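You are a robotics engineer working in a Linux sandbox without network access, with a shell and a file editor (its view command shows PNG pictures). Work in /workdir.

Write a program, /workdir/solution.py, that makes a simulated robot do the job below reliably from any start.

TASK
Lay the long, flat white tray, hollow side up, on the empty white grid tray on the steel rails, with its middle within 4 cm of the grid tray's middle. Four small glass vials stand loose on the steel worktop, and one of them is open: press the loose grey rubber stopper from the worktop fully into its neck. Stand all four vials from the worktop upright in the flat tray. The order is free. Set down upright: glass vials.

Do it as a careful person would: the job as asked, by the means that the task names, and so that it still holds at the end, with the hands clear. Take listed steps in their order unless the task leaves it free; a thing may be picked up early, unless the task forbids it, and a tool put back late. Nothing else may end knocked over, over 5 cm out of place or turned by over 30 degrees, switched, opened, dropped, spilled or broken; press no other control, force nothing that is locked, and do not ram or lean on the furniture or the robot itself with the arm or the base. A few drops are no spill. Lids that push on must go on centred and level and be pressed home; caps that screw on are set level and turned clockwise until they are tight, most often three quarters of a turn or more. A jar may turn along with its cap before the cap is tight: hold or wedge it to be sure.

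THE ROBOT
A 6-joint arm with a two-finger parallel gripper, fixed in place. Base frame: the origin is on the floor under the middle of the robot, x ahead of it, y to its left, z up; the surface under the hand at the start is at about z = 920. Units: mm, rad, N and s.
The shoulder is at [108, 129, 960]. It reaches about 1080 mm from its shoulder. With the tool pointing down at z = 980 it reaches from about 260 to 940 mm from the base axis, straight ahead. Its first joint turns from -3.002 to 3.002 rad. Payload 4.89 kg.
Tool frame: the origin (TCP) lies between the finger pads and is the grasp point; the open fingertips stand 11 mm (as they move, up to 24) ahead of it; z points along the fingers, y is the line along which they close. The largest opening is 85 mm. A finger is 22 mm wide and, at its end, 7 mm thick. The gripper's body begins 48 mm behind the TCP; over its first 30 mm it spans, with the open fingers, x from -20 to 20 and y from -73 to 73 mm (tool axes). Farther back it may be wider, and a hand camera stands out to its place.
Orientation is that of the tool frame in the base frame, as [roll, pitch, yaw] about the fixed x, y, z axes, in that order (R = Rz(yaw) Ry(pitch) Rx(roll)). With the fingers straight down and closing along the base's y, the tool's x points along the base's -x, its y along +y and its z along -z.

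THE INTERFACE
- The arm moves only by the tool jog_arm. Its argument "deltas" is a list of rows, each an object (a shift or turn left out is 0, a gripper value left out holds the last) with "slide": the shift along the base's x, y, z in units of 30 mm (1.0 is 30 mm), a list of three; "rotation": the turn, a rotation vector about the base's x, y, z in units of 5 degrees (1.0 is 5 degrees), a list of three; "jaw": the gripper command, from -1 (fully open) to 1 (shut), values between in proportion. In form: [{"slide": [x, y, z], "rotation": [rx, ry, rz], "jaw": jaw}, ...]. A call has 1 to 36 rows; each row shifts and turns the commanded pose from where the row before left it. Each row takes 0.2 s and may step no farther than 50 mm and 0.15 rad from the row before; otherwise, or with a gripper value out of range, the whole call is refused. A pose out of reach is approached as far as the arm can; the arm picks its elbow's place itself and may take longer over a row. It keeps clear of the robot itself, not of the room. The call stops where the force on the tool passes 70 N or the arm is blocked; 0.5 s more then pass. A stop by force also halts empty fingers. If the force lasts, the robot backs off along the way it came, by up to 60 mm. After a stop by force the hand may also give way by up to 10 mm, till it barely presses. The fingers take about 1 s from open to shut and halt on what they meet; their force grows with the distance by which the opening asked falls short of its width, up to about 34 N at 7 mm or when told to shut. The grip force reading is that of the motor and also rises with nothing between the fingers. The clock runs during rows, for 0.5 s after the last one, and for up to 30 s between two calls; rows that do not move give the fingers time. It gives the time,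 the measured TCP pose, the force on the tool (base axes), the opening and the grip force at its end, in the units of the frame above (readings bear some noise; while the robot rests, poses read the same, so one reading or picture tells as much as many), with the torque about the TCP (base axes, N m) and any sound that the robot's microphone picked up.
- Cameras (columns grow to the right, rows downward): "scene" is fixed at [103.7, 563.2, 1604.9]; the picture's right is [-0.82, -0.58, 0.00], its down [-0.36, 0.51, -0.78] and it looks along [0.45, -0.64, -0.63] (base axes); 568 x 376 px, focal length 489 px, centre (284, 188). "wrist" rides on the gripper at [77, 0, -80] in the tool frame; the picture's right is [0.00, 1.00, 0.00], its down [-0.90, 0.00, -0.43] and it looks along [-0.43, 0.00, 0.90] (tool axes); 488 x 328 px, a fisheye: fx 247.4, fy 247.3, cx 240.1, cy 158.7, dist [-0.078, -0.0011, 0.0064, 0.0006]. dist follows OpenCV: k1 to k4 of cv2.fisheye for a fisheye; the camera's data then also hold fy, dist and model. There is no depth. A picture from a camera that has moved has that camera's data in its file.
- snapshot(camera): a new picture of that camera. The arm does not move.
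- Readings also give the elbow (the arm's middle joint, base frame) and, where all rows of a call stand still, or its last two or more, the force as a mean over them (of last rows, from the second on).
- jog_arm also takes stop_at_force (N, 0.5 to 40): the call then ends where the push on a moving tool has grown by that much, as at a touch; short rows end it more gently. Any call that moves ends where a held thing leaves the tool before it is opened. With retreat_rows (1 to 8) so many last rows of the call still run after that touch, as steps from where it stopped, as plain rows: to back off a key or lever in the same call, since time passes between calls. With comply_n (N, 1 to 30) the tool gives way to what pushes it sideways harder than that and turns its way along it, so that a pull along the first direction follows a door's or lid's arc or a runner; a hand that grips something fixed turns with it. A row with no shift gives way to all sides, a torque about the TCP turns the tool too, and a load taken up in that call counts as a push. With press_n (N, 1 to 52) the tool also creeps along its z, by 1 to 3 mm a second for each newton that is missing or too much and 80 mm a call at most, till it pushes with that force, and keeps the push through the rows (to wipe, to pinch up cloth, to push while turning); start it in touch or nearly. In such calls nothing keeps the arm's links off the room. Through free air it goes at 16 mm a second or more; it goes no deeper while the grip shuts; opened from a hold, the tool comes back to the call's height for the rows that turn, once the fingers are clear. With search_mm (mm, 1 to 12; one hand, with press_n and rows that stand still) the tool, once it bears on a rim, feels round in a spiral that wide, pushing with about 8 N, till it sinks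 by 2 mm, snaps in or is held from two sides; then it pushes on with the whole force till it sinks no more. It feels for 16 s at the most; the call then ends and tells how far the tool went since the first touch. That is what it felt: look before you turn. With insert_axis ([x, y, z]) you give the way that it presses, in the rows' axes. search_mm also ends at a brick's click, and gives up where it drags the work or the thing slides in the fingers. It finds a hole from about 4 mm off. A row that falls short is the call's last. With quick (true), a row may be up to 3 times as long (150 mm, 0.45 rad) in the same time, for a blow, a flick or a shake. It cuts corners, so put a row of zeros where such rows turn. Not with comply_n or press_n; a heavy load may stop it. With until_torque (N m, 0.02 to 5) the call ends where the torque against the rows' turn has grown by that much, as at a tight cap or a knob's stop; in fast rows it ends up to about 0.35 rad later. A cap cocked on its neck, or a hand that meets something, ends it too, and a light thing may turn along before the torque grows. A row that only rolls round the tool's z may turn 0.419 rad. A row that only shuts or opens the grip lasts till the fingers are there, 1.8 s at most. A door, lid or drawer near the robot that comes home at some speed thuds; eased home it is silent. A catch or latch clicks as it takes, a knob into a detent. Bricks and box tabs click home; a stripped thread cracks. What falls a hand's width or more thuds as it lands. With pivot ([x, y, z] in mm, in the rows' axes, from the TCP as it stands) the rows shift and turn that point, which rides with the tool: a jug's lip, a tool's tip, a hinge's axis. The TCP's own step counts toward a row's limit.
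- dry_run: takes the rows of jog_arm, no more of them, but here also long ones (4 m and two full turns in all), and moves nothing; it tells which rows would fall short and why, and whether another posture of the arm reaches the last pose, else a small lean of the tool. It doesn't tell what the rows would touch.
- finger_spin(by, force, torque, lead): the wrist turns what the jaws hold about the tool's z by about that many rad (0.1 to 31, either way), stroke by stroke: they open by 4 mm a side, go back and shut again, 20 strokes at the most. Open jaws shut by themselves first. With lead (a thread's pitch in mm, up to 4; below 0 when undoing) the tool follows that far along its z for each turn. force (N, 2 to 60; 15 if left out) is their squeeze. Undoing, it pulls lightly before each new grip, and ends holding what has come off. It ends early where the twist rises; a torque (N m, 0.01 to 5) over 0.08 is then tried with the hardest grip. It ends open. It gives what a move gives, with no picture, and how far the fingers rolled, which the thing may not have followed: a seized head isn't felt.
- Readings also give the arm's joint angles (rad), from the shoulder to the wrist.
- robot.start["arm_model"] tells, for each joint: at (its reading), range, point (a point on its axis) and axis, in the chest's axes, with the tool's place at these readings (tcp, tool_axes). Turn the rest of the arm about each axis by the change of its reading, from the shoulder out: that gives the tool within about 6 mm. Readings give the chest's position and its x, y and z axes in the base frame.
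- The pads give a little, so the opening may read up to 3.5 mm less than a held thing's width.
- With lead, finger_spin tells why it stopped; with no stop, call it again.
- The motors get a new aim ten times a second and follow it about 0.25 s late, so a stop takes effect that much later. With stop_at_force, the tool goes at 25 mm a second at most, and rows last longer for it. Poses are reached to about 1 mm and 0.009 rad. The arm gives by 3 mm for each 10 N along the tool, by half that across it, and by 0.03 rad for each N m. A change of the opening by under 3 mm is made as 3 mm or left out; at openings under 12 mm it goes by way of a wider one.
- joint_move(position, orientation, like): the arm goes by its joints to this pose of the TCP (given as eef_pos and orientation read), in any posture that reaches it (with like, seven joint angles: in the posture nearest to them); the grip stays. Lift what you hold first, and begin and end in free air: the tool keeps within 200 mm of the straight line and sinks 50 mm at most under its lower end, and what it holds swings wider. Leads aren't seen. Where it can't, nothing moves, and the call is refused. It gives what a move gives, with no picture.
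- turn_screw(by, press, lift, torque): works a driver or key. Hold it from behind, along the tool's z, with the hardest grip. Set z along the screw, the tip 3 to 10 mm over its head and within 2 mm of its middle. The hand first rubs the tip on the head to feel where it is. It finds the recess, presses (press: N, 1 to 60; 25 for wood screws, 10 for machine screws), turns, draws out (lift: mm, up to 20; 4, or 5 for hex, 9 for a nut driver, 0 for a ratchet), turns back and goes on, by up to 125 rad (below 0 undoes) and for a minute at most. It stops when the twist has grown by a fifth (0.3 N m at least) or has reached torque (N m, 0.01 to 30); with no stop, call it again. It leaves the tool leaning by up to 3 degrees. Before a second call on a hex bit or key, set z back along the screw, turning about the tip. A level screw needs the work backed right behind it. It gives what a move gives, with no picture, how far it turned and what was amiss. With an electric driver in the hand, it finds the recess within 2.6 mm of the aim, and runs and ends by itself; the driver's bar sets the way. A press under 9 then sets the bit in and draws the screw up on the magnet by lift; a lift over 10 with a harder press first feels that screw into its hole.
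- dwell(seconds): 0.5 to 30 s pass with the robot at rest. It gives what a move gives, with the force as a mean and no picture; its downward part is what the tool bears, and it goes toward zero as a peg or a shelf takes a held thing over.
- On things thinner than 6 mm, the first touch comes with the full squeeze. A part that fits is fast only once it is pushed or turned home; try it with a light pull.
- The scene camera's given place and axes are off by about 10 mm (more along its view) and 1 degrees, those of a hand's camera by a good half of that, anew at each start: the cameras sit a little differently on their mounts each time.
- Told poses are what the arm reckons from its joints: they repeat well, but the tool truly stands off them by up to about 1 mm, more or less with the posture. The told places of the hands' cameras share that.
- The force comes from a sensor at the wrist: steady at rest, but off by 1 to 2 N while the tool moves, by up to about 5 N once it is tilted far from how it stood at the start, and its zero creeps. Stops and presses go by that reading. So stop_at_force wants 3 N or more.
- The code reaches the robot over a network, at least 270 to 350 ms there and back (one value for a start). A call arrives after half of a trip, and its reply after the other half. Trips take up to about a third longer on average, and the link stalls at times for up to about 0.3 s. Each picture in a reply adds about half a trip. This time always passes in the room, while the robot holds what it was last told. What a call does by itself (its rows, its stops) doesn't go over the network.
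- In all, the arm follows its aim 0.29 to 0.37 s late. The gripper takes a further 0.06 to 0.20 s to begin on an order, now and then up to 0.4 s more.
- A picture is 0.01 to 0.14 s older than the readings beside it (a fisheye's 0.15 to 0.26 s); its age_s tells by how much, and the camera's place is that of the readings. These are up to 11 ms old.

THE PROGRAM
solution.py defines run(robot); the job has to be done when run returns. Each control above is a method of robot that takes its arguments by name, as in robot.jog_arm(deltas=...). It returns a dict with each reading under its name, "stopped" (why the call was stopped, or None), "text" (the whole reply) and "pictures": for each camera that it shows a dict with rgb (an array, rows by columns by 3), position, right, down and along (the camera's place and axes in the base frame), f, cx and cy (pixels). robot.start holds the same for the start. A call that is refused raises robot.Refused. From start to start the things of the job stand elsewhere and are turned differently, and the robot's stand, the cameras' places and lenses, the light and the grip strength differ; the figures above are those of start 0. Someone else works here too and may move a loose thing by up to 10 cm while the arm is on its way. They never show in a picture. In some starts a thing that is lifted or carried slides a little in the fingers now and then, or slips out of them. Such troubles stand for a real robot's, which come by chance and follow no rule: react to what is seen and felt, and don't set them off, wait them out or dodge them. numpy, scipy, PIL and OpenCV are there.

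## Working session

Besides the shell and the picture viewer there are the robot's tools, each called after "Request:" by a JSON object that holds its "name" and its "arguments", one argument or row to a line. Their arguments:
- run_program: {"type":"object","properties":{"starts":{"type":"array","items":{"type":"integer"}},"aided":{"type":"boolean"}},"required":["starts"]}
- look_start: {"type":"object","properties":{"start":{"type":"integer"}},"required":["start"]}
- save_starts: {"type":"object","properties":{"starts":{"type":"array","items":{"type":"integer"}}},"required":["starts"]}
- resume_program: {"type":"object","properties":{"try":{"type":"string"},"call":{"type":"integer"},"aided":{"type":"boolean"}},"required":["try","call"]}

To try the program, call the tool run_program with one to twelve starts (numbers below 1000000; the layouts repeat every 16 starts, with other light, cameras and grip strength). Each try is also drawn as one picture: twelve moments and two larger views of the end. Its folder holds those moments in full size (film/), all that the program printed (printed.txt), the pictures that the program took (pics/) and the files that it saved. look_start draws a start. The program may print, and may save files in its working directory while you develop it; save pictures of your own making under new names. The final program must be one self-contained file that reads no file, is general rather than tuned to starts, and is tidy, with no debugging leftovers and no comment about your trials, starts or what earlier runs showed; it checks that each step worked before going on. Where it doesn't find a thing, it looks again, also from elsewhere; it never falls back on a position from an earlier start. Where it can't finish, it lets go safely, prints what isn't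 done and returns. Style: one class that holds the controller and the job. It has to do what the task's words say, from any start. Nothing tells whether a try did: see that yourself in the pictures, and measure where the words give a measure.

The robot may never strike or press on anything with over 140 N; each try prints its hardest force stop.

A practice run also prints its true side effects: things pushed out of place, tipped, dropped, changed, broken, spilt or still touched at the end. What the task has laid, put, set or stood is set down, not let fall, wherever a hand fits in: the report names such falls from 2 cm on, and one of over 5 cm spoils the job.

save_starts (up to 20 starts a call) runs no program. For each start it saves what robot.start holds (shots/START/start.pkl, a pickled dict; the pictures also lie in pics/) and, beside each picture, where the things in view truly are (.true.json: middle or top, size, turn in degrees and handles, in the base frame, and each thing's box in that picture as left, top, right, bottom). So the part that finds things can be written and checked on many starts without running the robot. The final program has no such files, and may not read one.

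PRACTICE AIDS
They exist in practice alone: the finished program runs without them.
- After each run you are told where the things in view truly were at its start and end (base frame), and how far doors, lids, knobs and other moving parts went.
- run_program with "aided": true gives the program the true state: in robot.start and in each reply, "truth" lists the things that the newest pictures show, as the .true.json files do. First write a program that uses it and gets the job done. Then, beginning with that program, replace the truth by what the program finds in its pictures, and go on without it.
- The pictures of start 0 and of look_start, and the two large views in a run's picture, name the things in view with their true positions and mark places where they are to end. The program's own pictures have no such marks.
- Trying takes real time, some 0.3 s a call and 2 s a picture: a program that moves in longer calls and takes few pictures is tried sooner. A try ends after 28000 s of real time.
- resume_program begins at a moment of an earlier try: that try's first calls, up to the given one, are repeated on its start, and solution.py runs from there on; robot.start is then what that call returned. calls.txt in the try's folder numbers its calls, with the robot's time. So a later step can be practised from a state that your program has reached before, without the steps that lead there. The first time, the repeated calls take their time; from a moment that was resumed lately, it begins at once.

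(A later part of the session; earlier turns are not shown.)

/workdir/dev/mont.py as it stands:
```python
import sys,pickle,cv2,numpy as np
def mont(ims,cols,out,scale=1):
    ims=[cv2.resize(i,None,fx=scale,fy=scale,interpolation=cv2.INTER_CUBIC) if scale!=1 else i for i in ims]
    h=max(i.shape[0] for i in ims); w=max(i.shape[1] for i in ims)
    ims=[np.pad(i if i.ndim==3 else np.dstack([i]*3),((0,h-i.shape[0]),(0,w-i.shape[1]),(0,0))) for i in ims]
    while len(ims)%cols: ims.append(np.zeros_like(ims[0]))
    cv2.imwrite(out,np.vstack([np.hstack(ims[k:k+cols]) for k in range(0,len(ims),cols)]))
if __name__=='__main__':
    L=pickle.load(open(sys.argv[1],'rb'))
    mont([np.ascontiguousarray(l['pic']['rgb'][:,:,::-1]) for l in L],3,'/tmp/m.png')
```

Request:
{"name": "run_program", "arguments": {
  "starts": [0,2,6,7,9,11,12,15],
  "aided": true
}}

```text
start 0: the program ran to its end; ended at 108 s after 65 calls; force stops 0; side effects: none; picture: runs/006_start0/film.png
truly, at the start (base frame, mm): flat white tray middle [516.0, -172.0, 929.0], turned 141.0 degrees; central grid tray top top [866.0, -126.0, 948.0], turned -90.0 degrees; glass vial middle [528.0, 304.0, 944.0], turned -124.0 degrees; flat tray well top [516.0, -172.0, 925.0], turned 141.0 degrees; stoppered vial middle [600.0, -341.0, 944.0], turned -90.0 degrees; stoppered vial middle [480.0, -351.0, 944.0], turned -90.0 degrees; stoppered vial middle [580.0, 269.0, 944.0], turned -90.0 degrees; rubber stopper middle [470.0, 200.0, 925.0], turned -90.0 degrees; rubber stopper middle [600.0, -341.0, 966.0], turned -90.0 degrees; rubber stopper middle [580.0, 269.0, 966.0], turned -90.0 degrees; rubber stopper middle [480.0, -351.0, 966.0], turned -90.0 degrees; central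 grid tray middle [866.0, -126.0, 934.0], turned -90.0 degrees
truly, at the end (base frame, mm): flat white tray middle [516.0, -172.0, 929.0], turned 141.0 degrees; glass vial middle [528.0, 304.0, 944.0], turned -124.0 degrees; flat tray well top [516.0, -172.0, 925.0], turned 141.0 degrees; stoppered vial middle [600.0, -341.0, 944.0], turned -90.0 degrees; stoppered vial middle [480.0, -351.0, 944.0], turned -90.0 degrees; stoppered vial middle [580.0, 269.0, 944.0], turned -90.0 degrees; rubber stopper middle [580.0, 269.0, 966.0], turned -90.0 degrees; rubber stopper middle [470.0, 200.0, 925.0], turned -90.0 degrees; lane stop peg middle [770.0, 355.0, 928.0], slid to 0.0 (shut 0.0, open 25.0)
truly, parts that move: infeed switch turns from 0 (shut) to 60 (open) degrees: 0 at the start, 0 to 0 on the way, 0 at the end; main switch turns from 0 (shut) to 60 (open) degrees: 60 at the start, 60 to 60 on the way, 60 at the end; outfeed switch turns from 0 (shut) to 60 (open) degrees: 0 at the start, 0 to 0 on the way, 0 at the end; fill button slides from 0 (shut) to 4 (open) mm: -0 at the start, -0 to -0 on the way, -0 at the end; turntable switch turns from 0 (shut) to 60 (open) degrees: 0 at the start, 0 to 0 on the way, 0 at the end; lane stop peg slides from 0 (shut) to 25 (open) mm: 0 at the start, 0 to 0 on the way, 0 at the end; doser plunger slides from 0 (shut) to 20 (open) mm: -0 at the start, -0 to -0 on the way, -0 at the end; reset button slides from 0 (shut) to 4 (open) mm: -0 at the start, -0 to -0 on the way, -0 at the end

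start 2: the program ran to its end; ended at 106 s after 65 calls; force stops 0; side effects: none; picture: runs/006_start2/film.png
truly, at the start (base frame, mm): flat white tray middle [522.0, 144.0, 929.0], turned 95.0 degrees; central grid tray top top [816.0, -126.0, 948.0], turned -90.0 degrees; glass vial middle [623.0, 445.0, 944.0], turned 124.0 degrees; flat tray well top [522.0, 144.0, 925.0], turned 95.0 degrees; stoppered vial middle [550.0, -155.0, 944.0], turned -90.0 degrees; stoppered vial middle [430.0, -165.0, 944.0], turned -90.0 degrees; stoppered vial middle [530.0, 455.0, 944.0], turned -90.0 degrees; rubber stopper middle [530.0, 455.0, 966.0], turned -90.0 degrees; rubber stopper middle [420.0, 200.0, 925.0], turned -90.0 degrees; doser plunger middle [575.0, 750.0, 1138.0], slid to -0.0 (shut 0.0, open 20.0)
truly, at the end (base frame, mm): flat white tray middle [522.0, 144.0, 929.0], turned 95.0 degrees; central grid tray top top [816.0, -126.0, 948.0], turned -90.0 degrees; glass vial middle [623.0, 445.0, 944.0], turned 124.0 degrees; flat tray well top [522.0, 144.0, 925.0], turned 95.0 degrees; stoppered vial middle [550.0, -155.0, 944.0], turned -90.0 degrees; stoppered vial middle [430.0, -165.0, 944.0], turned -90.0 degrees; stoppered vial middle [530.0, 455.0, 944.0], turned -90.0 degrees; rubber stopper middle [530.0, 455.0, 966.0], turned -90.0 degrees; lane stop peg middle [720.0, 355.0, 928.0], slid to 0.0 (shut 0.0, open 25.0); doser plunger middle [575.0, 750.0, 1138.0], slid to -0.0 (shut 0.0, open 20.0)
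truly, parts that move: doser plunger slides from 0 (shut) to 20 (open) mm: -0 at the start, -0 to -0 on the way, -0 at the end; infeed switch turns from 0 (shut) to 60 (open) degrees: 0 at the start, 0 to 0 on the way, 0 at the end; main switch turns from 0 (shut) to 60 (open) degrees: 60 at the start, 60 to 60 on the way, 60 at the end; outfeed switch turns from 0 (shut) to 60 (open) degrees: 0 at the start, 0 to 0 on the way, 0 at the end; fill button slides from 0 (shut) to 4 (open) mm: -0 at the start, -0 to -0 on the way, -0 at the end; turntable switch turns from 0 (shut) to 60 (open) degrees: 0 at the start, 0 to 0 on the way, 0 at the end; reset button slides from 0 (shut) to 4 (open) mm: -0 at the start, -0 to -0 on the way, -0 at the end; lane stop peg slides from 0 (shut) to 25 (open) mm: 0 at the start, 0 to 0 on the way, 0 at the end

start 6: the program ran to its end; ended at 105 s after 65 calls; force stops 0; side effects: none; picture: runs/006_start6/film.png
truly, at the start (base frame, mm): flat white tray middle [521.0, 78.0, 929.0], turned 175.0 degrees; central grid tray top top [916.0, -126.0, 948.0], turned -90.0 degrees; glass vial middle [591.0, 605.0, 944.0], turned 48.0 degrees; flat tray well top [521.0, 78.0, 925.0], turned 175.0 degrees; stoppered vial middle [650.0, -125.0, 944.0], turned -90.0 degrees; stoppered vial middle [530.0, -135.0, 944.0], turned -90.0 degrees; stoppered vial middle [630.0, 485.0, 944.0], turned -90.0 degrees; rubber stopper middle [630.0, 485.0, 966.0], turned -90.0 degrees; rubber stopper middle [520.0, 200.0, 925.0], turned -90.0 degrees
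truly, at the end (base frame, mm): flat white tray middle [521.0, 78.0, 929.0], turned 175.0 degrees; central grid tray top top [916.0, -126.0, 948.0], turned -90.0 degrees; glass vial middle [591.0, 605.0, 944.0], turned 48.0 degrees; flat tray well top [521.0, 78.0, 925.0], turned 175.0 degrees; stoppered vial middle [650.0, -125.0, 944.0], turned -90.0 degrees; stoppered vial middle [530.0, -135.0, 944.0], turned -90.0 degrees; stoppered vial middle [630.0, 485.0, 944.0], turned -90.0 degrees; rubber stopper middle [630.0, 485.0, 966.0], turned -90.0 degrees; lane stop peg middle [820.0, 355.0, 928.0], slid to 0.0 (shut 0.0, open 25.0)
truly, parts that move: infeed switch turns from 0 (shut) to 60 (open) degrees: 0 at the start, 0 to 0 on the way, 0 at the end; main switch turns from 0 (shut) to 60 (open) degrees: 60 at the start, 60 to 60 on the way, 60 at the end; outfeed switch turns from 0 (shut) to 60 (open) degrees: 0 at the start, 0 to 0 on the way, 0 at the end; fill button slides from 0 (shut) to 4 (open) mm: -0 at the start, -0 to -0 on the way, -0 at the end; doser plunger slides from 0 (shut) to 20 (open) mm: -0 at the start, -0 to -0 on the way, -0 at the end; lane stop peg slides from 0 (shut) to 25 (open) mm: 0 at the start, 0 to 0 on the way, 0 at the end; turntable switch turns from 0 (shut) to 60 (open) degrees: 0 at the start, 0 to 0 on the way, 0 at the end; reset button slides from 0 (shut) to 4 (open) mm: -0 at the start, -0 to -0 on the way, -0 at the end

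start 7: the program ran to its end; ended at 101 s after 65 calls; force stops 0; side effects: none; picture: runs/006_start7/film.png
truly, at the start (base frame, mm): flat white tray middle [613.0, -311.0, 929.0], turned -176.0 degrees; central grid tray top top [916.0, -126.0, 948.0], turned -90.0 degrees; glass vial middle [681.0, -90.0, 944.0], turned 161.0 degrees; flat tray well top [613.0, -311.0, 925.0], turned -176.0 degrees; stoppered vial middle [650.0, -482.0, 944.0], turned -90.0 degrees; stoppered vial middle [530.0, -492.0, 944.0], turned -90.0 degrees; stoppered vial middle [630.0, 128.0, 944.0], turned -90.0 degrees; rubber stopper middle [530.0, -492.0, 966.0], turned -90.0 degrees; rubber stopper middle [650.0, -482.0, 966.0], turned -90.0 degrees
truly, at the end (base frame, mm): flat white tray middle [613.0, -311.0, 929.0], turned -176.0 degrees; central grid tray top top [916.0, -126.0, 948.0], turned -90.0 degrees; glass vial middle [681.0, -90.0, 944.0], turned 161.0 degrees; flat tray well top [613.0, -311.0, 925.0], turned -176.0 degrees; stoppered vial middle [650.0, -482.0, 944.0], turned -90.0 degrees; stoppered vial middle [530.0, -492.0, 944.0], turned -90.0 degrees; stoppered vial middle [630.0, 128.0, 944.0], turned -90.0 degrees; rubber stopper middle [630.0, 128.0, 966.0], turned -90.0 degrees; rubber stopper middle [520.0, 200.0, 925.0], turned -90.0 degrees; lane stop peg middle [820.0, 355.0, 928.0], slid to 0.0 (shut 0.0, open 25.0); central grid tray middle [916.0, -126.0, 934.0], turned -90.0 degrees
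truly, parts that move: infeed switch turns from 0 (shut) to 60 (open) degrees: 0 at the start, 0 to 0 on the way, 0 at the end; main switch turns from 0 (shut) to 60 (open) degrees: 60 at the start, 60 to 60 on the way, 60 at the end; outfeed switch turns from 0 (shut) to 60 (open) degrees: 0 at the start, 0 to 0 on the way, 0 at the end; fill button slides from 0 (shut) to 4 (open) mm: -0 at the start, -0 to -0 on the way, -0 at the end; doser plunger slides from 0 (shut) to 20 (open) mm: -0 at the start, -0 to -0 on the way, -0 at the end; lane stop peg slides from 0 (shut) to 25 (open) mm: 0 at the start, 0 to 0 on the way, 0 at the end; turntable switch turns from 0 (shut) to 60 (open) degrees: 0 at the start, 0 to 0 on the way, 0 at the end; reset button slides from 0 (shut) to 4 (open) mm: -0 at the start, -0 to -0 on the way, -0 at the end

start 9: the program ran to its end; ended at 105 s after 65 calls; force stops 0; side effects: none; picture: runs/006_start9/film.png
truly, at the start (base frame, mm): flat white tray middle [519.0, -128.0, 929.0], turned -12.0 degrees; central grid tray top top [816.0, -76.0, 948.0], turned -90.0 degrees; glass vial middle [574.0, 26.0, 944.0], turned -150.0 degrees; flat tray well top [519.0, -128.0, 925.0], turned -12.0 degrees; stoppered vial middle [550.0, -300.0, 944.0], turned -90.0 degrees; stoppered vial middle [430.0, -310.0, 944.0], turned -90.0 degrees; stoppered vial middle [530.0, 310.0, 944.0], turned -90.0 degrees; rubber stopper middle [530.0, 310.0, 966.0], turned -90.0 degrees; rubber stopper middle [420.0, 250.0, 925.0], turned -90.0 degrees; lane stop peg middle [720.0, 405.0, 928.0], slid to 0.0 (shut 0.0, open 25.0)
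truly, at the end (base frame, mm): flat white tray middle [519.0, -128.0, 929.0], turned -12.0 degrees; central grid tray top top [816.0, -76.0, 948.0], turned -90.0 degrees; glass vial middle [574.0, 26.0, 944.0], turned -150.0 degrees; flat tray well top [519.0, -128.0, 925.0], turned -12.0 degrees; stoppered vial middle [550.0, -300.0, 944.0], turned -90.0 degrees; stoppered vial middle [430.0, -310.0, 944.0], turned -90.0 degrees; stoppered vial middle [530.0, 310.0, 944.0], turned -90.0 degrees; rubber stopper middle [530.0, 310.0, 966.0], turned -90.0 degrees; rubber stopper middle [420.0, 250.0, 925.0], turned -90.0 degrees; lane stop peg middle [720.0, 405.0, 928.0], slid to 0.0 (shut 0.0, open 25.0)
truly, parts that move: lane stop peg slides from 0 (shut) to 25 (open) mm: 0 at the start, 0 to 0 on the way, 0 at the end; main switch turns from 0 (shut) to 60 (open) degrees: 60 at the start, 60 to 60 on the way, 60 at the end; infeed switch turns from 0 (shut) to 60 (open) degrees: 0 at the start, 0 to 0 on the way, 0 at the end; outfeed switch turns from 0 (shut) to 60 (open) degrees: 0 at the start, 0 to 0 on the way, 0 at the end; fill button slides from 0 (shut) to 4 (open) mm: -0 at the start, -0 to -0 on the way, -0 at the end; turntable switch turns from 0 (shut) to 60 (open) degrees: 0 at the start, 0 to 0 on the way, 0 at the end; reset button slides from 0 (shut) to 4 (open) mm: -0 at the start, -0 to -0 on the way, -0 at the end; doser plunger slides from 0 (shut) to 20 (open) mm: -0 at the start, -0 to -0 on the way, -0 at the end

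start 11: the program ran to its end; ended at 100 s after 65 calls; force stops 0; side effects: none; picture: runs/006_start11/film.png
truly, at the start (base frame, mm): flat white tray middle [506.0, -126.0, 929.0], turned 157.0 degrees; central grid tray top top [816.0, -176.0, 948.0], turned -90.0 degrees; glass vial middle [599.0, 25.0, 944.0], turned 97.0 degrees; flat tray well top [506.0, -126.0, 925.0], turned 157.0 degrees; stoppered vial middle [550.0, -318.0, 944.0], turned -90.0 degrees; stoppered vial middle [430.0, -328.0, 944.0], turned -90.0 degrees; stoppered vial middle [530.0, 292.0, 944.0], turned -90.0 degrees; rubber stopper middle [550.0, -318.0, 966.0], turned -90.0 degrees; rubber stopper middle [420.0, 150.0, 925.0], turned -90.0 degrees; central grid tray middle [816.0, -176.0, 934.0], turned -90.0 degrees; rubber stopper middle [430.0, -328.0, 966.0], turned -90.0 degrees; rubber stopper middle [530.0, 292.0, 966.0], turned -90.0 degrees; lane stop peg middle [720.0, 305.0, 928.0], slid to 0.0 (shut 0.0, open 25.0)
truly, at the end (base frame, mm): flat white tray middle [506.0, -126.0, 929.0], turned 157.0 degrees; central grid tray top top [816.0, -176.0, 948.0], turned -90.0 degrees; glass vial middle [599.0, 25.0, 944.0], turned 97.0 degrees; flat tray well top [506.0, -126.0, 925.0], turned 157.0 degrees; stoppered vial middle [550.0, -318.0, 944.0], turned -90.0 degrees; stoppered vial middle [430.0, -328.0, 944.0], turned -90.0 degrees; stoppered vial middle [530.0, 292.0, 944.0], turned -90.0 degrees; rubber stopper middle [530.0, 292.0, 966.0], turned -90.0 degrees; rubber stopper middle [420.0, 150.0, 925.0], turned -90.0 degrees; lane stop peg middle [720.0, 305.0, 928.0], slid to 0.0 (shut 0.0, open 25.0); doser plunger middle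 [575.0, 700.0, 1138.0], slid to -0.0 (shut 0.0, open 20.0)
truly, parts that move: lane stop peg slides from 0 (shut) to 25 (open) mm: 0 at the start, 0 to 0 on the way, 0 at the end; main switch turns from 0 (shut) to 60 (open) degrees: 60 at the start, 60 to 60 on the way, 60 at the end; infeed switch turns from 0 (shut) to 60 (open) degrees: 0 at the start, 0 to 0 on the way, 0 at the end; outfeed switch turns from 0 (shut) to 60 (open) degrees: 0 at the start, 0 to 0 on the way, 0 at the end; fill button slides from 0 (shut) to 4 (open) mm: -0 at the start, -0 to -0 on the way, -0 at the end; doser plunger slides from 0 (shut) to 20 (open) mm: -0 at the start, -0 to -0 on the way, -0 at the end

start 12: the program ran to its end; ended at 110 s after 65 calls; force stops 0; side effects: none; picture: runs/006_start12/film.png
truly, at the start (base frame, mm): flat white tray middle [520.0, -307.0, 929.0], turned 170.0 degrees; central grid tray top top [866.0, -126.0, 948.0], turned -90.0 degrees; glass vial middle [641.0, -85.0, 944.0], turned 16.0 degrees; flat tray well top [520.0, -307.0, 925.0], turned 170.0 degrees; stoppered vial middle [600.0, -497.0, 944.0], turned -90.0 degrees; stoppered vial middle [480.0, -507.0, 944.0], turned -90.0 degrees; stoppered vial middle [580.0, 113.0, 944.0], turned -90.0 degrees; rubber stopper middle [580.0, 113.0, 966.0], turned -90.0 degrees; rubber stopper middle [470.0, 200.0, 925.0], turned -90.0 degrees; lane stop peg middle [770.0, 355.0, 928.0], slid to 0.0 (shut 0.0, open 25.0)
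truly, at the end (base frame, mm): flat white tray middle [520.0, -307.0, 929.0], turned 170.0 degrees; central grid tray top top [866.0, -126.0, 948.0], turned -90.0 degrees; glass vial middle [641.0, -85.0, 944.0], turned 16.0 degrees; flat tray well top [520.0, -307.0, 925.0], turned 170.0 degrees; stoppered vial middle [600.0, -497.0, 944.0], turned -90.0 degrees; stoppered vial middle [480.0, -507.0, 944.0], turned -90.0 degrees; stoppered vial middle [580.0, 113.0, 944.0], turned -90.0 degrees; rubber stopper middle [580.0, 113.0, 966.0], turned -90.0 degrees; rubber stopper middle [470.0, 200.0, 925.0], turned -90.0 degrees; lane stop peg middle [770.0, 355.0, 928.0], slid to 0.0 (shut 0.0, open 25.0); central grid tray middle [866.0, -126.0, 934.0], turned -90.0 degrees
truly, parts that move: lane stop peg slides from 0 (shut) to 25 (open) mm: 0 at the start, 0 to 0 on the way, 0 at the end; infeed switch turns from 0 (shut) to 60 (open) degrees: 0 at the start, 0 to 0 on the way, 0 at the end; main switch turns from 0 (shut) to 60 (open) degrees: 60 at the start, 60 to 60 on the way, 60 at the end; outfeed switch turns from 0 (shut) to 60 (open) degrees: 0 at the start, 0 to 0 on the way, 0 at the end; fill button slides from 0 (shut) to 4 (open) mm: -0 at the start, -0 to -0 on the way, -0 at the end; turntable switch turns from 0 (shut) to 60 (open) degrees: 0 at the start, 0 to 0 on the way, 0 at the end; doser plunger slides from 0 (shut) to 20 (open) mm: -0 at the start, -0 to -0 on the way, -0 at the end; reset button slides from 0 (shut) to 4 (open) mm: -0 at the start, -0 to -0 on the way, -0 at the end

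start 15: the program ran to its end; ended at 102 s after 65 calls; force stops 0; side effects: none; picture: runs/006_start15/film.png
truly, at the start (base frame, mm): flat white tray middle [630.0, 62.0, 929.0], turned -99.0 degrees; central grid tray top top [866.0, -126.0, 948.0], turned -90.0 degrees; glass vial middle [470.0, 251.0, 944.0], turned 173.0 degrees; flat tray well top [630.0, 62.0, 925.0], turned -99.0 degrees; stoppered vial middle [600.0, -204.0, 944.0], turned -90.0 degrees; stoppered vial middle [480.0, -214.0, 944.0], turned -90.0 degrees; stoppered vial middle [580.0, 406.0, 944.0], turned -90.0 degrees; rubber stopper middle [470.0, 200.0, 925.0], turned -90.0 degrees; rubber stopper middle [580.0, 406.0, 966.0], turned -90.0 degrees
truly, at the end (base frame, mm): flat white tray middle [630.0, 62.0, 929.0], turned -99.0 degrees; central grid tray top top [866.0, -126.0, 948.0], turned -90.0 degrees; glass vial middle [470.0, 251.0, 944.0], turned 173.0 degrees; flat tray well top [630.0, 62.0, 925.0], turned -99.0 degrees; stoppered vial middle [600.0, -204.0, 944.0], turned -90.0 degrees; stoppered vial middle [480.0, -214.0, 944.0], turned -90.0 degrees; stoppered vial middle [580.0, 406.0, 944.0], turned -90.0 degrees; rubber stopper middle [580.0, 406.0, 966.0], turned -90.0 degrees; lane stop peg middle [770.0, 355.0, 928.0], slid to 0.0 (shut 0.0, open 25.0); rubber stopper middle [470.0, 200.0, 925.0], turned -90.0 degrees; doser plunger middle [625.0, 750.0, 1138.0], slid to -0.0 (shut 0.0, open 20.0)
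truly, parts that move: infeed switch turns from 0 (shut) to 60 (open) degrees: 0 at the start, 0 to 0 on the way, 0 at the end; main switch turns from 0 (shut) to 60 (open) degrees: 60 at the start, 60 to 60 on the way, 60 at the end; outfeed switch turns from 0 (shut) to 60 (open) degrees: 0 at the start, 0 to 0 on the way, 0 at the end; fill button slides from 0 (shut) to 4 (open) mm: -0 at the start, -0 to -0 on the way, -0 at the end; turntable switch turns from 0 (shut) to 60 (open) degrees: 0 at the start, 0 to 0 on the way, 0 at the end; lane stop peg slides from 0 (shut) to 25 (open) mm: 0 at the start, 0 to 0 on the way, 0 at the end; doser plunger slides from 0 (shut) to 20 (open) mm: -0 at the start, -0 to -0 on the way, -0 at the end; reset button slides from 0 (shut) to 4 (open) mm: -0 at the start, -0 to -0 on the way, -0 at the end
```

```bash
cd /workdir
cat > dev/geo.py <<'EOF'
import numpy as np, cv2, pickle, glob
from scipy.spatial.transform import Rotation as Rot
class V:
    def __init__(s,pic,mount=np.zeros(6)):
        s.pic=pic; s.rgb=pic['rgb']
        s.R0=Rot.from_matrix(np.array([pic['right'],pic['down'],pic['along']]).T).as_matrix(); s.p0=np.array(pic['position'],float)
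        s.set(mount)
    def set(s,m):
        s.p=s.p0+s.R0@m[:3]; s.R=s.R0@Rot.from_rotvec(m[3:]).as_matrix()
    def project(s,P):
        c=(P-s.p)@s.R; r=np.hypot(c[...,0],c[...,1])+1e-9; t=np.arctan2(r,c[...,2]); k=s.pic['dist']; t2=t*t
        d=t*(1+t2*(k[0]+t2*(k[1]+t2*(k[2]+t2*k[3]))))/r
        return np.stack([s.pic['cx']+s.pic['f']*d*c[...,0],s.pic['cy']+s.pic['fy']*d*c[...,1]],-1)
    def rect(s,img,x0,x1,y0,y1,z,res=1.0,interp=cv2.INTER_LINEAR):
        X,Y=np.meshgrid(np.arange(x0,x1,res),np.arange(y0,y1,res),indexing='ij')
        uv=s.project(np.stack([X,Y,np.full_like(X,z,dtype=float)],-1)).astype(np.float32)
        return cv2.remap(img,uv[...,0],uv[...,1],interp)
def load(run): return pickle.load(open(f'/workdir/runs/{run}/log.pkl','rb'))
EOF
python3 - <<'EOF'
import sys; sys.path.insert(0,'/workdir/dev')
from mont import *; from geo import *
L=load('006_start7')
mont([np.ascontiguousarray(l['pic']['rgb'][:,:,::-1]) for l in L[:32]],6,'/tmp/m.png',0.62)
EOF
```

```text
(no output)
```

View /tmp/m.png

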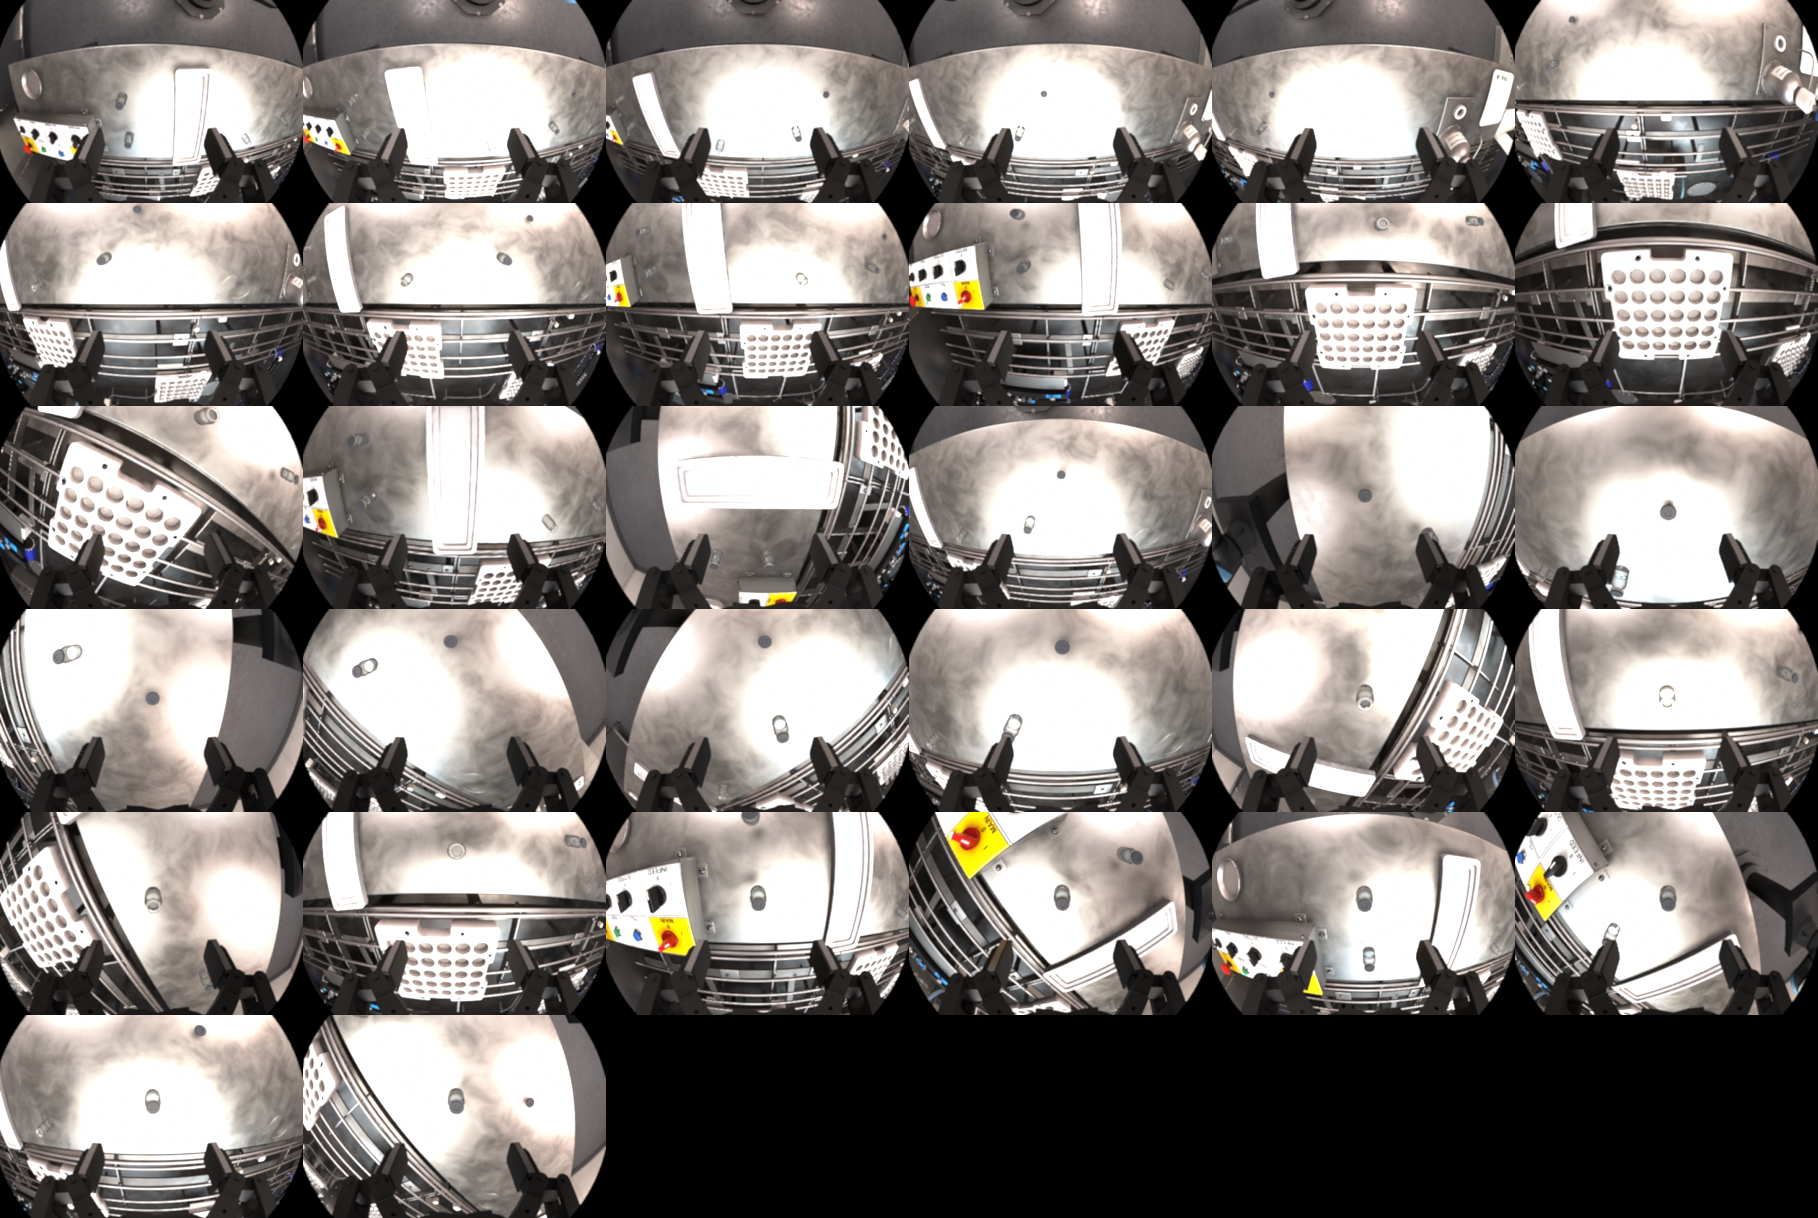

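```bash
cd /workdir; cat > dev/cal.py <<'EOF'
import sys; sys.path.insert(0,'/workdir/dev')
from geo import *; from mont import mont
from scipy.optimize import least_squares
from scipy.ndimage import map_coordinates
def gray(v): return cv2.cvtColor(v.rgb,cv2.COLOR_RGB2GRAY).astype(np.float32)
def truth(L,name,z=(0,955)):
    out=[]
    for l in L[::-1]:
        for t in l['truth']:
            if t['name']==name and z[0]<t['centre'][2]<z[1] and t['centre'][0]<1000 and all(np.hypot(*(np.array(t['centre'][:2])-o['centre'][:2]))>5 for o in out): out.append(t)
    return out
def disc(v,c,z0,z1,r=9.5):
    g=gray(v); res=.5
    im=v.rect(g,c[0]-30,c[0]+30,c[1]-30,c[1]+30,(z0+z1)/2,res,cv2.INTER_CUBIC)
    im=np.log(np.maximum(im,1)+10)
    k=np.arange(-30,31)*res; R=np.hypot(*np.meshgrid(k,k))
    K=((R>r+.5)&(R<r+3)).astype(np.float32); K/=K.sum(); K2=((R<r-.5)&(R>r-3)).astype(np.float32); K-=K2/K2.sum()
    s=cv2.filter2D(im,-1,K); i,j=np.unravel_index(s.argmax(),s.shape); c=np.array([c[0]-30+i*res,c[1]-30+j*res])
    a=np.arange(48)*np.pi/24; n=np.c_[np.cos(a),np.sin(a)]; d=np.arange(-3,3.01,.2)
    for it in range(2):
        z=np.where(n@(c-v.p[:2])>0,z1,z0)
        P=np.concatenate([c+n[:,None]*(r+d)[None,:,None],np.broadcast_to(z[:,None,None],(48,len(d),1))],-1)
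        uv=v.project(P); prof=map_coordinates(g,[uv[...,1],uv[...,0]],order=3,mode='nearest')
        gr=np.maximum(np.gradient(prof,axis=1),0)**2; e=(gr*d).sum(1)/gr.sum(1)
        A=np.c_[n,np.ones(48)]
        f=least_squares(lambda x:A@x-e,np.zeros(3),loss='cauchy',f_scale=.2); c=c+f.x[:2]
    return v.project(np.array([*c,(z0+z1)/2])),f.x[2],np.std(A@f.x-e),im
def calibrate(L,verbose=False):
    c=np.array(truth(L,'rubber stopper')[0]['centre'][:2]); vs=[V(l['pic']) for l in L if l['tag']=='stopper']
    D=[disc(v,c,927,930) for v in vs]
    def res(x):
        out=[]
        for v,d in zip(vs,D): v.set(x[:6]); out.append((v.project(np.array([x[6],x[7],928.5]))-d[0])/.4)
        return np.concatenate(out+[x[:3]/4,x[3:6]/.008])
    f=least_squares(res,np.r_[np.zeros(6),c],x_scale=[1,1,1,.004,.004,.004,1,1])
    if verbose:
        print('mount',f.x[:3].round(1),np.degrees(f.x[3:6]).round(2),'err',(f.x[6:]-c).round(2),'rms px',(np.sqrt((f.fun[:-6]**2).mean())*.4).round(2),'dr',np.round([d[1] for d in D],1),'sd',np.round([d[2] for d in D],1))
    return f.x[:6]
if __name__=='__main__':
    for s in (0,2,6,7,9,11,12,15):
        L=load(f'006_start{s}'); m=calibrate(L,True)
        for t in truth(L,'stoppered vial')[:3]:
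            c=np.array(t['centre'][:2]); e=[]
            for l in L:
                if l['tag']=='vial' and np.hypot(*(np.array(l['pos'][:2])-c))<5:
                    v=V(l['pic'],m); uv=disc(v,c,968,971)[0]
                    f=least_squares(lambda x:v.project(np.array([*x,969.5]))-uv,c); e.append((f.x-c).round(1))
            print('    ',c,e)
EOF
python3 dev/cal.py
```

```text
mount [ 1.1 -0.5 -3. ] [ 0.4  -0.14  0.11] err [-0.67 -0.04] rms px 0.12 dr [-0.5 -0.1 -0.4 -0.1  0.  -0.  -0. ] sd [0.2 0.1 0.3 0.1 0.1 0.1 0.1]
     [ 600. -341.] [array([-1. , -0.5]), array([-1. , -0.4])]
     [ 480. -351.] [array([-1., -0.]), array([-0.7, -0.2])]
     [580. 269.] [array([-1., -0.]), array([-0.8, -0.4])]
mount [1.8 1.7 1.1] [-0.22  0.09  0.14] err [0.75 0.52] rms px 0.12 dr [-0.4 -0.  -0.3  0.   0.1  0.1  0.1] sd [0.2 0.1 0.2 0.1 0.1 0.1 0.1]
     [ 550. -155.] [array([0.2, 0.6]), array([0.4, 0.1])]
     [ 430. -165.] [array([0.3, 0.7]), array([0.4, 0.5])]
     [530. 455.] [array([0.2, 0.7]), array([0.8, 0.8])]
mount [-6.  -3.3  1.1] [-0.41 -0.25 -0.05] err [-0.43 -1.24] rms px 0.12 dr [-0.4  0.  -0.1  0.1  0.2  0.2  0.2] sd [0.2 0.1 0.2 0.1 0.1 0.1 0.1]
     [ 650. -125.] [array([-1.5, -1.3]), array([-0.9, -1.8])]
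     [ 530. -135.] [array([-0.8, -1.5]), array([-0.6, -1.2])]
     [630. 485.] [array([-0.3, -1.7]), array([ 0.1, -1. ])]
mount [-4.  -1.4 -4.4] [-0.37 -0.31 -0.14] err [ 0.36 -0.67] rms px 0.1 dr [-0.9 -0.2 -0.9 -0.3 -0.1 -0.1 -0.1] sd [0.1 0.1 0.6 0.1 0.1 0.1 0.1]
     [ 650. -482.] [array([-0.6, -0.8]), array([-0.5, -1.2])]
     [ 530. -492.] [array([-0. , -0.9]), array([-0.2, -1. ])]
     [630. 128.] [array([-0.1, -0.9]), array([ 0.2, -1.1])]
mount [-0.2  3.3  4.9] [-0.36  0.1  -0.11] err [-0.61  0.37] rms px 0.11 dr [-0.1  0.2  0.   0.1  0.3  0.2  0.3] sd [0.1 0.2 0.3 0.2 0.1 0.1 0.1]
     [ 550. -300.] [array([-1. ,  0.2]), array([-1. , -0.1])]
     [ 430. -310.] [array([-1.2,  0.3]), array([-0.7,  0.3])]
     [530. 310.] [array([-1.1,  0.2]), array([-0.4,  0.3])]
mount [ 1.9  6.2 -3.2] [-0.62 -0.47 -0.22] err [0.11 0.66] rms px 0.16 dr [-0.7 -0.3 -0.8 -0.3 -0.2 -0.2 -0.2] sd [0.1 0.1 0.4 0.1 0.1 0.1 0.1]
     [ 550. -318.] [array([-0.3,  0.5]), array([0.1, 0.4])]
     [ 430. -328.] [array([0.2, 0.6]), array([0.4, 0.6])]
     [530. 292.] [array([-0.5,  0.3]), array([0. , 0.8])]
mount [0.8 1.5 3.2] [-0.51  0.1   0.42] err [-0.44  1.13] rms px 0.16 dr [-0.3  0.1 -0.2  0.   0.2  0.2  0.3] sd [0.2 0.1 0.4 0.1 0.1 0.1 0.1]
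     [ 600. -497.] [array([0. , 1.3]), array([-0. ,  1.1])]
     [ 480. -507.] [array([0.1, 1.4]), array([0.1, 1.2])]
     [580. 113.] [array([-0.7,  1.1]), array([-0.5,  0.9])]
mount [ 6.  -4.1  0.9] [-0.35 -0.08 -0.5 ] err [0.66 0.05] rms px 0.13 dr [-0.3  0.1 -0.3  0.1  0.2  0.2  0.2] sd [0.2 0.1 0.5 0.2 0.1 0.1 0.1]
     [ 600. -204.] [array([ 0.3, -0.2]), array([ 0.2, -0.6])]
     [ 480. -214.] [array([ 0.1, -0.2]), array([0.5, 0. ])]
     [580. 406.] [array([ 0.5, -0.1]), array([0.7, 0.1])]
```

```bash
cd /workdir; cat > dev/mos.py <<'EOF'
from cal import *
def mask():
    m=np.zeros((328,488),np.uint8); cv2.circle(m,(240,159),246,1,-1)
    for poly in ([(158,200),(135,203),(95,252),(50,255),(20,330),(168,330),(166,240)],):
        p=np.array(poly); cv2.fillPoly(m,[p],0); q=p.copy(); q[:,0]=480-q[:,0]; cv2.fillPoly(m,[q],0)
    m[305:]=0; m[:2]=0
    return m
if __name__=='__main__':
    out=[]
    for s in (7,6,12):
        L=load(f'006_start{s}'); m=calibrate(L)
        vs=[V(l['pic'],m) for l in L if l['tag'] in 'ABG']
        W=(300,1100,-800,850); res=2
        M=mask(); st=[]
        for v in vs:
            im=v.rect(v.rgb,*W,938,res).astype(np.float32); ok=v.rect(M,*W,938,res,cv2.INTER_NEAREST)>0
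            im[~ok]=np.nan; st.append(im)
        st=np.array(st)
        out.append(np.nan_to_num(np.nanmin(st,0)).astype(np.uint8)[:,:,::-1]); out.append(np.nan_to_num(np.nanmedian(st,0)).astype(np.uint8)[:,:,::-1])
    mont(out,2,'/tmp/m.png')
EOF
cd dev; python3 mos.py 2>/dev/null
```

```text
(no output)
```

View /tmp/m.png

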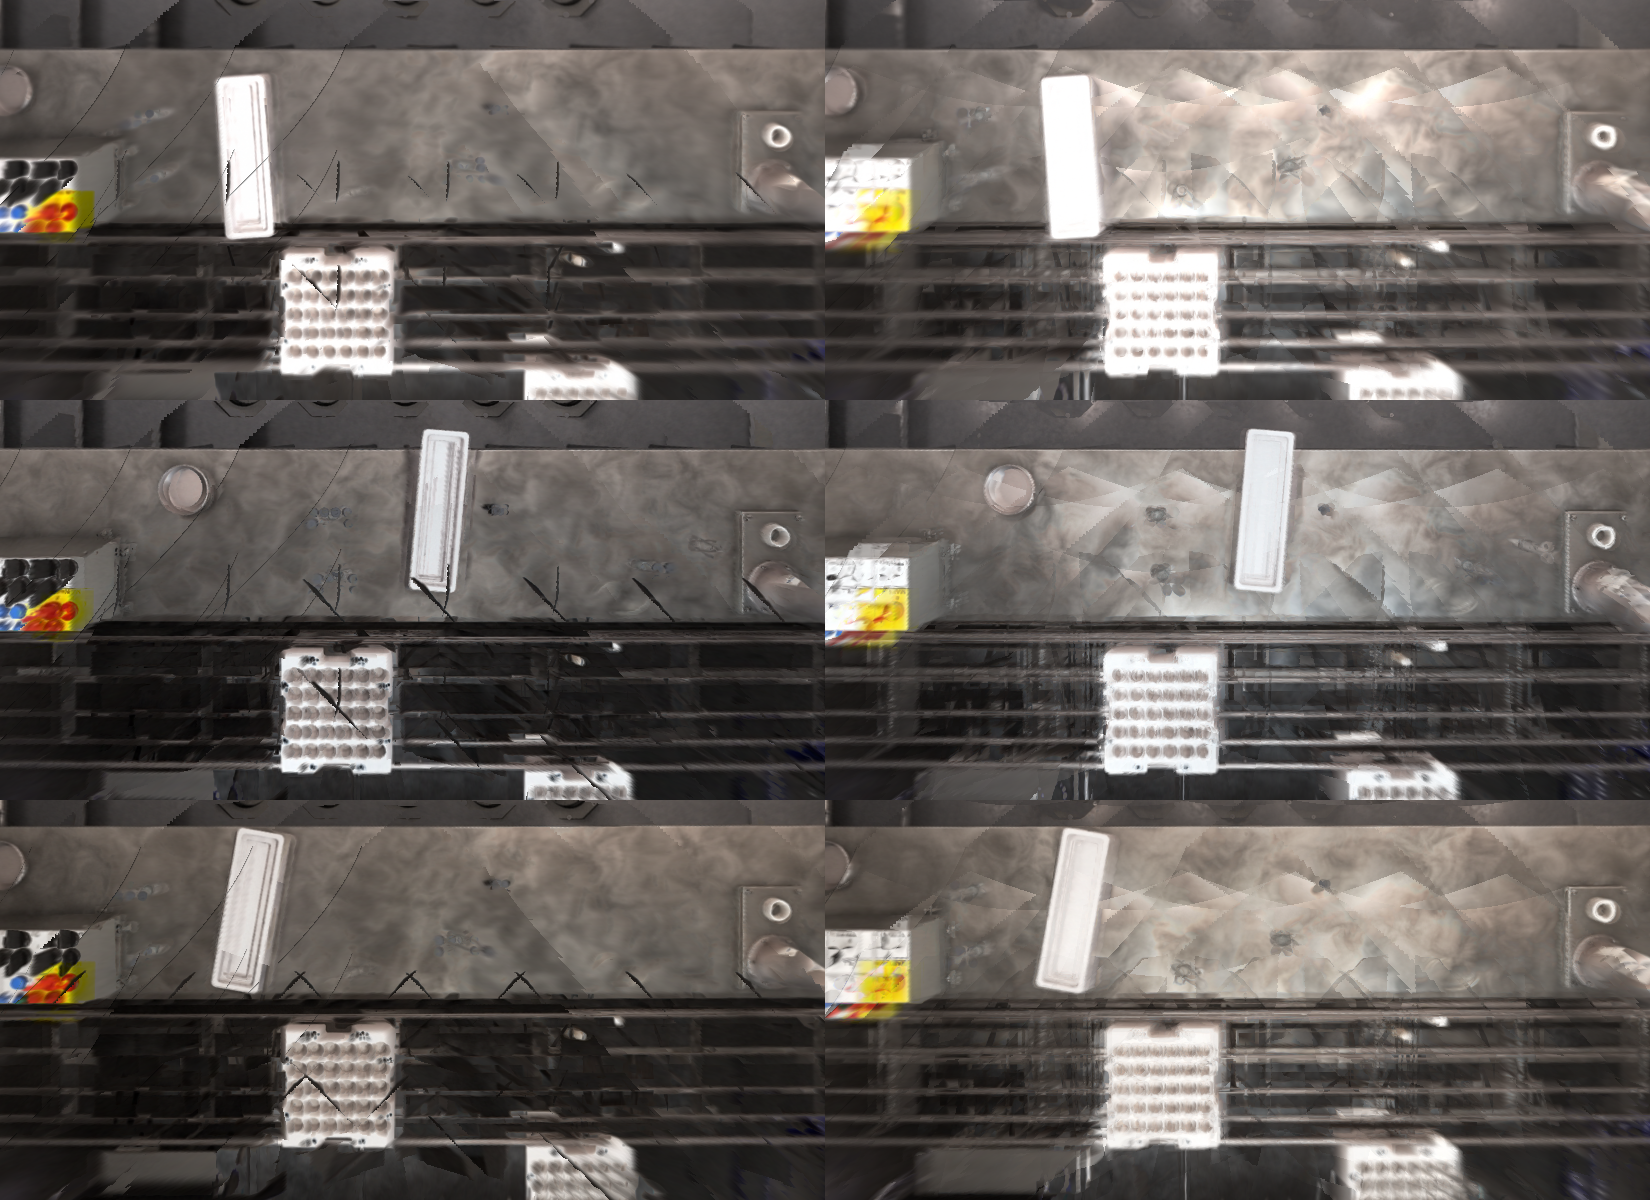

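```bash
cd /workdir/dev; cat > crops.py <<'EOF'
from cal import *
out=[]
for s in (0,2,6,7,9,11,12,15):
    L=load(f'006_start{s}'); m=calibrate(L)
    c=np.array(truth(L,'glass vial')[0]['centre'][:2]); c2=np.array(truth(L,'stoppered vial')[0]['centre'][:2])
    for c,tag,k in ((c,'open',4),(c2,'vial',2)):
        vs=[V(l['pic'],m) for l in L if l['tag'] in 'ABG']
        vs.sort(key=lambda v:np.hypot(*(v.p[:2]+[80,0]-c)))
        vs=vs[:3]+[V(l['pic'],m) for l in L if l['tag']==tag and np.hypot(*(np.array(l['pos'][:2])-c))<75][:k]
        for v in vs: out.append(v.rect(v.rgb,c[0]-40,c[0]+30,c[1]-35,c[1]+35,965,.5,cv2.INTER_CUBIC)[:,:,::-1].copy())
mont(out,12,'/tmp/m.png')
EOF
python3 crops.py
```

```text
(no output)
```

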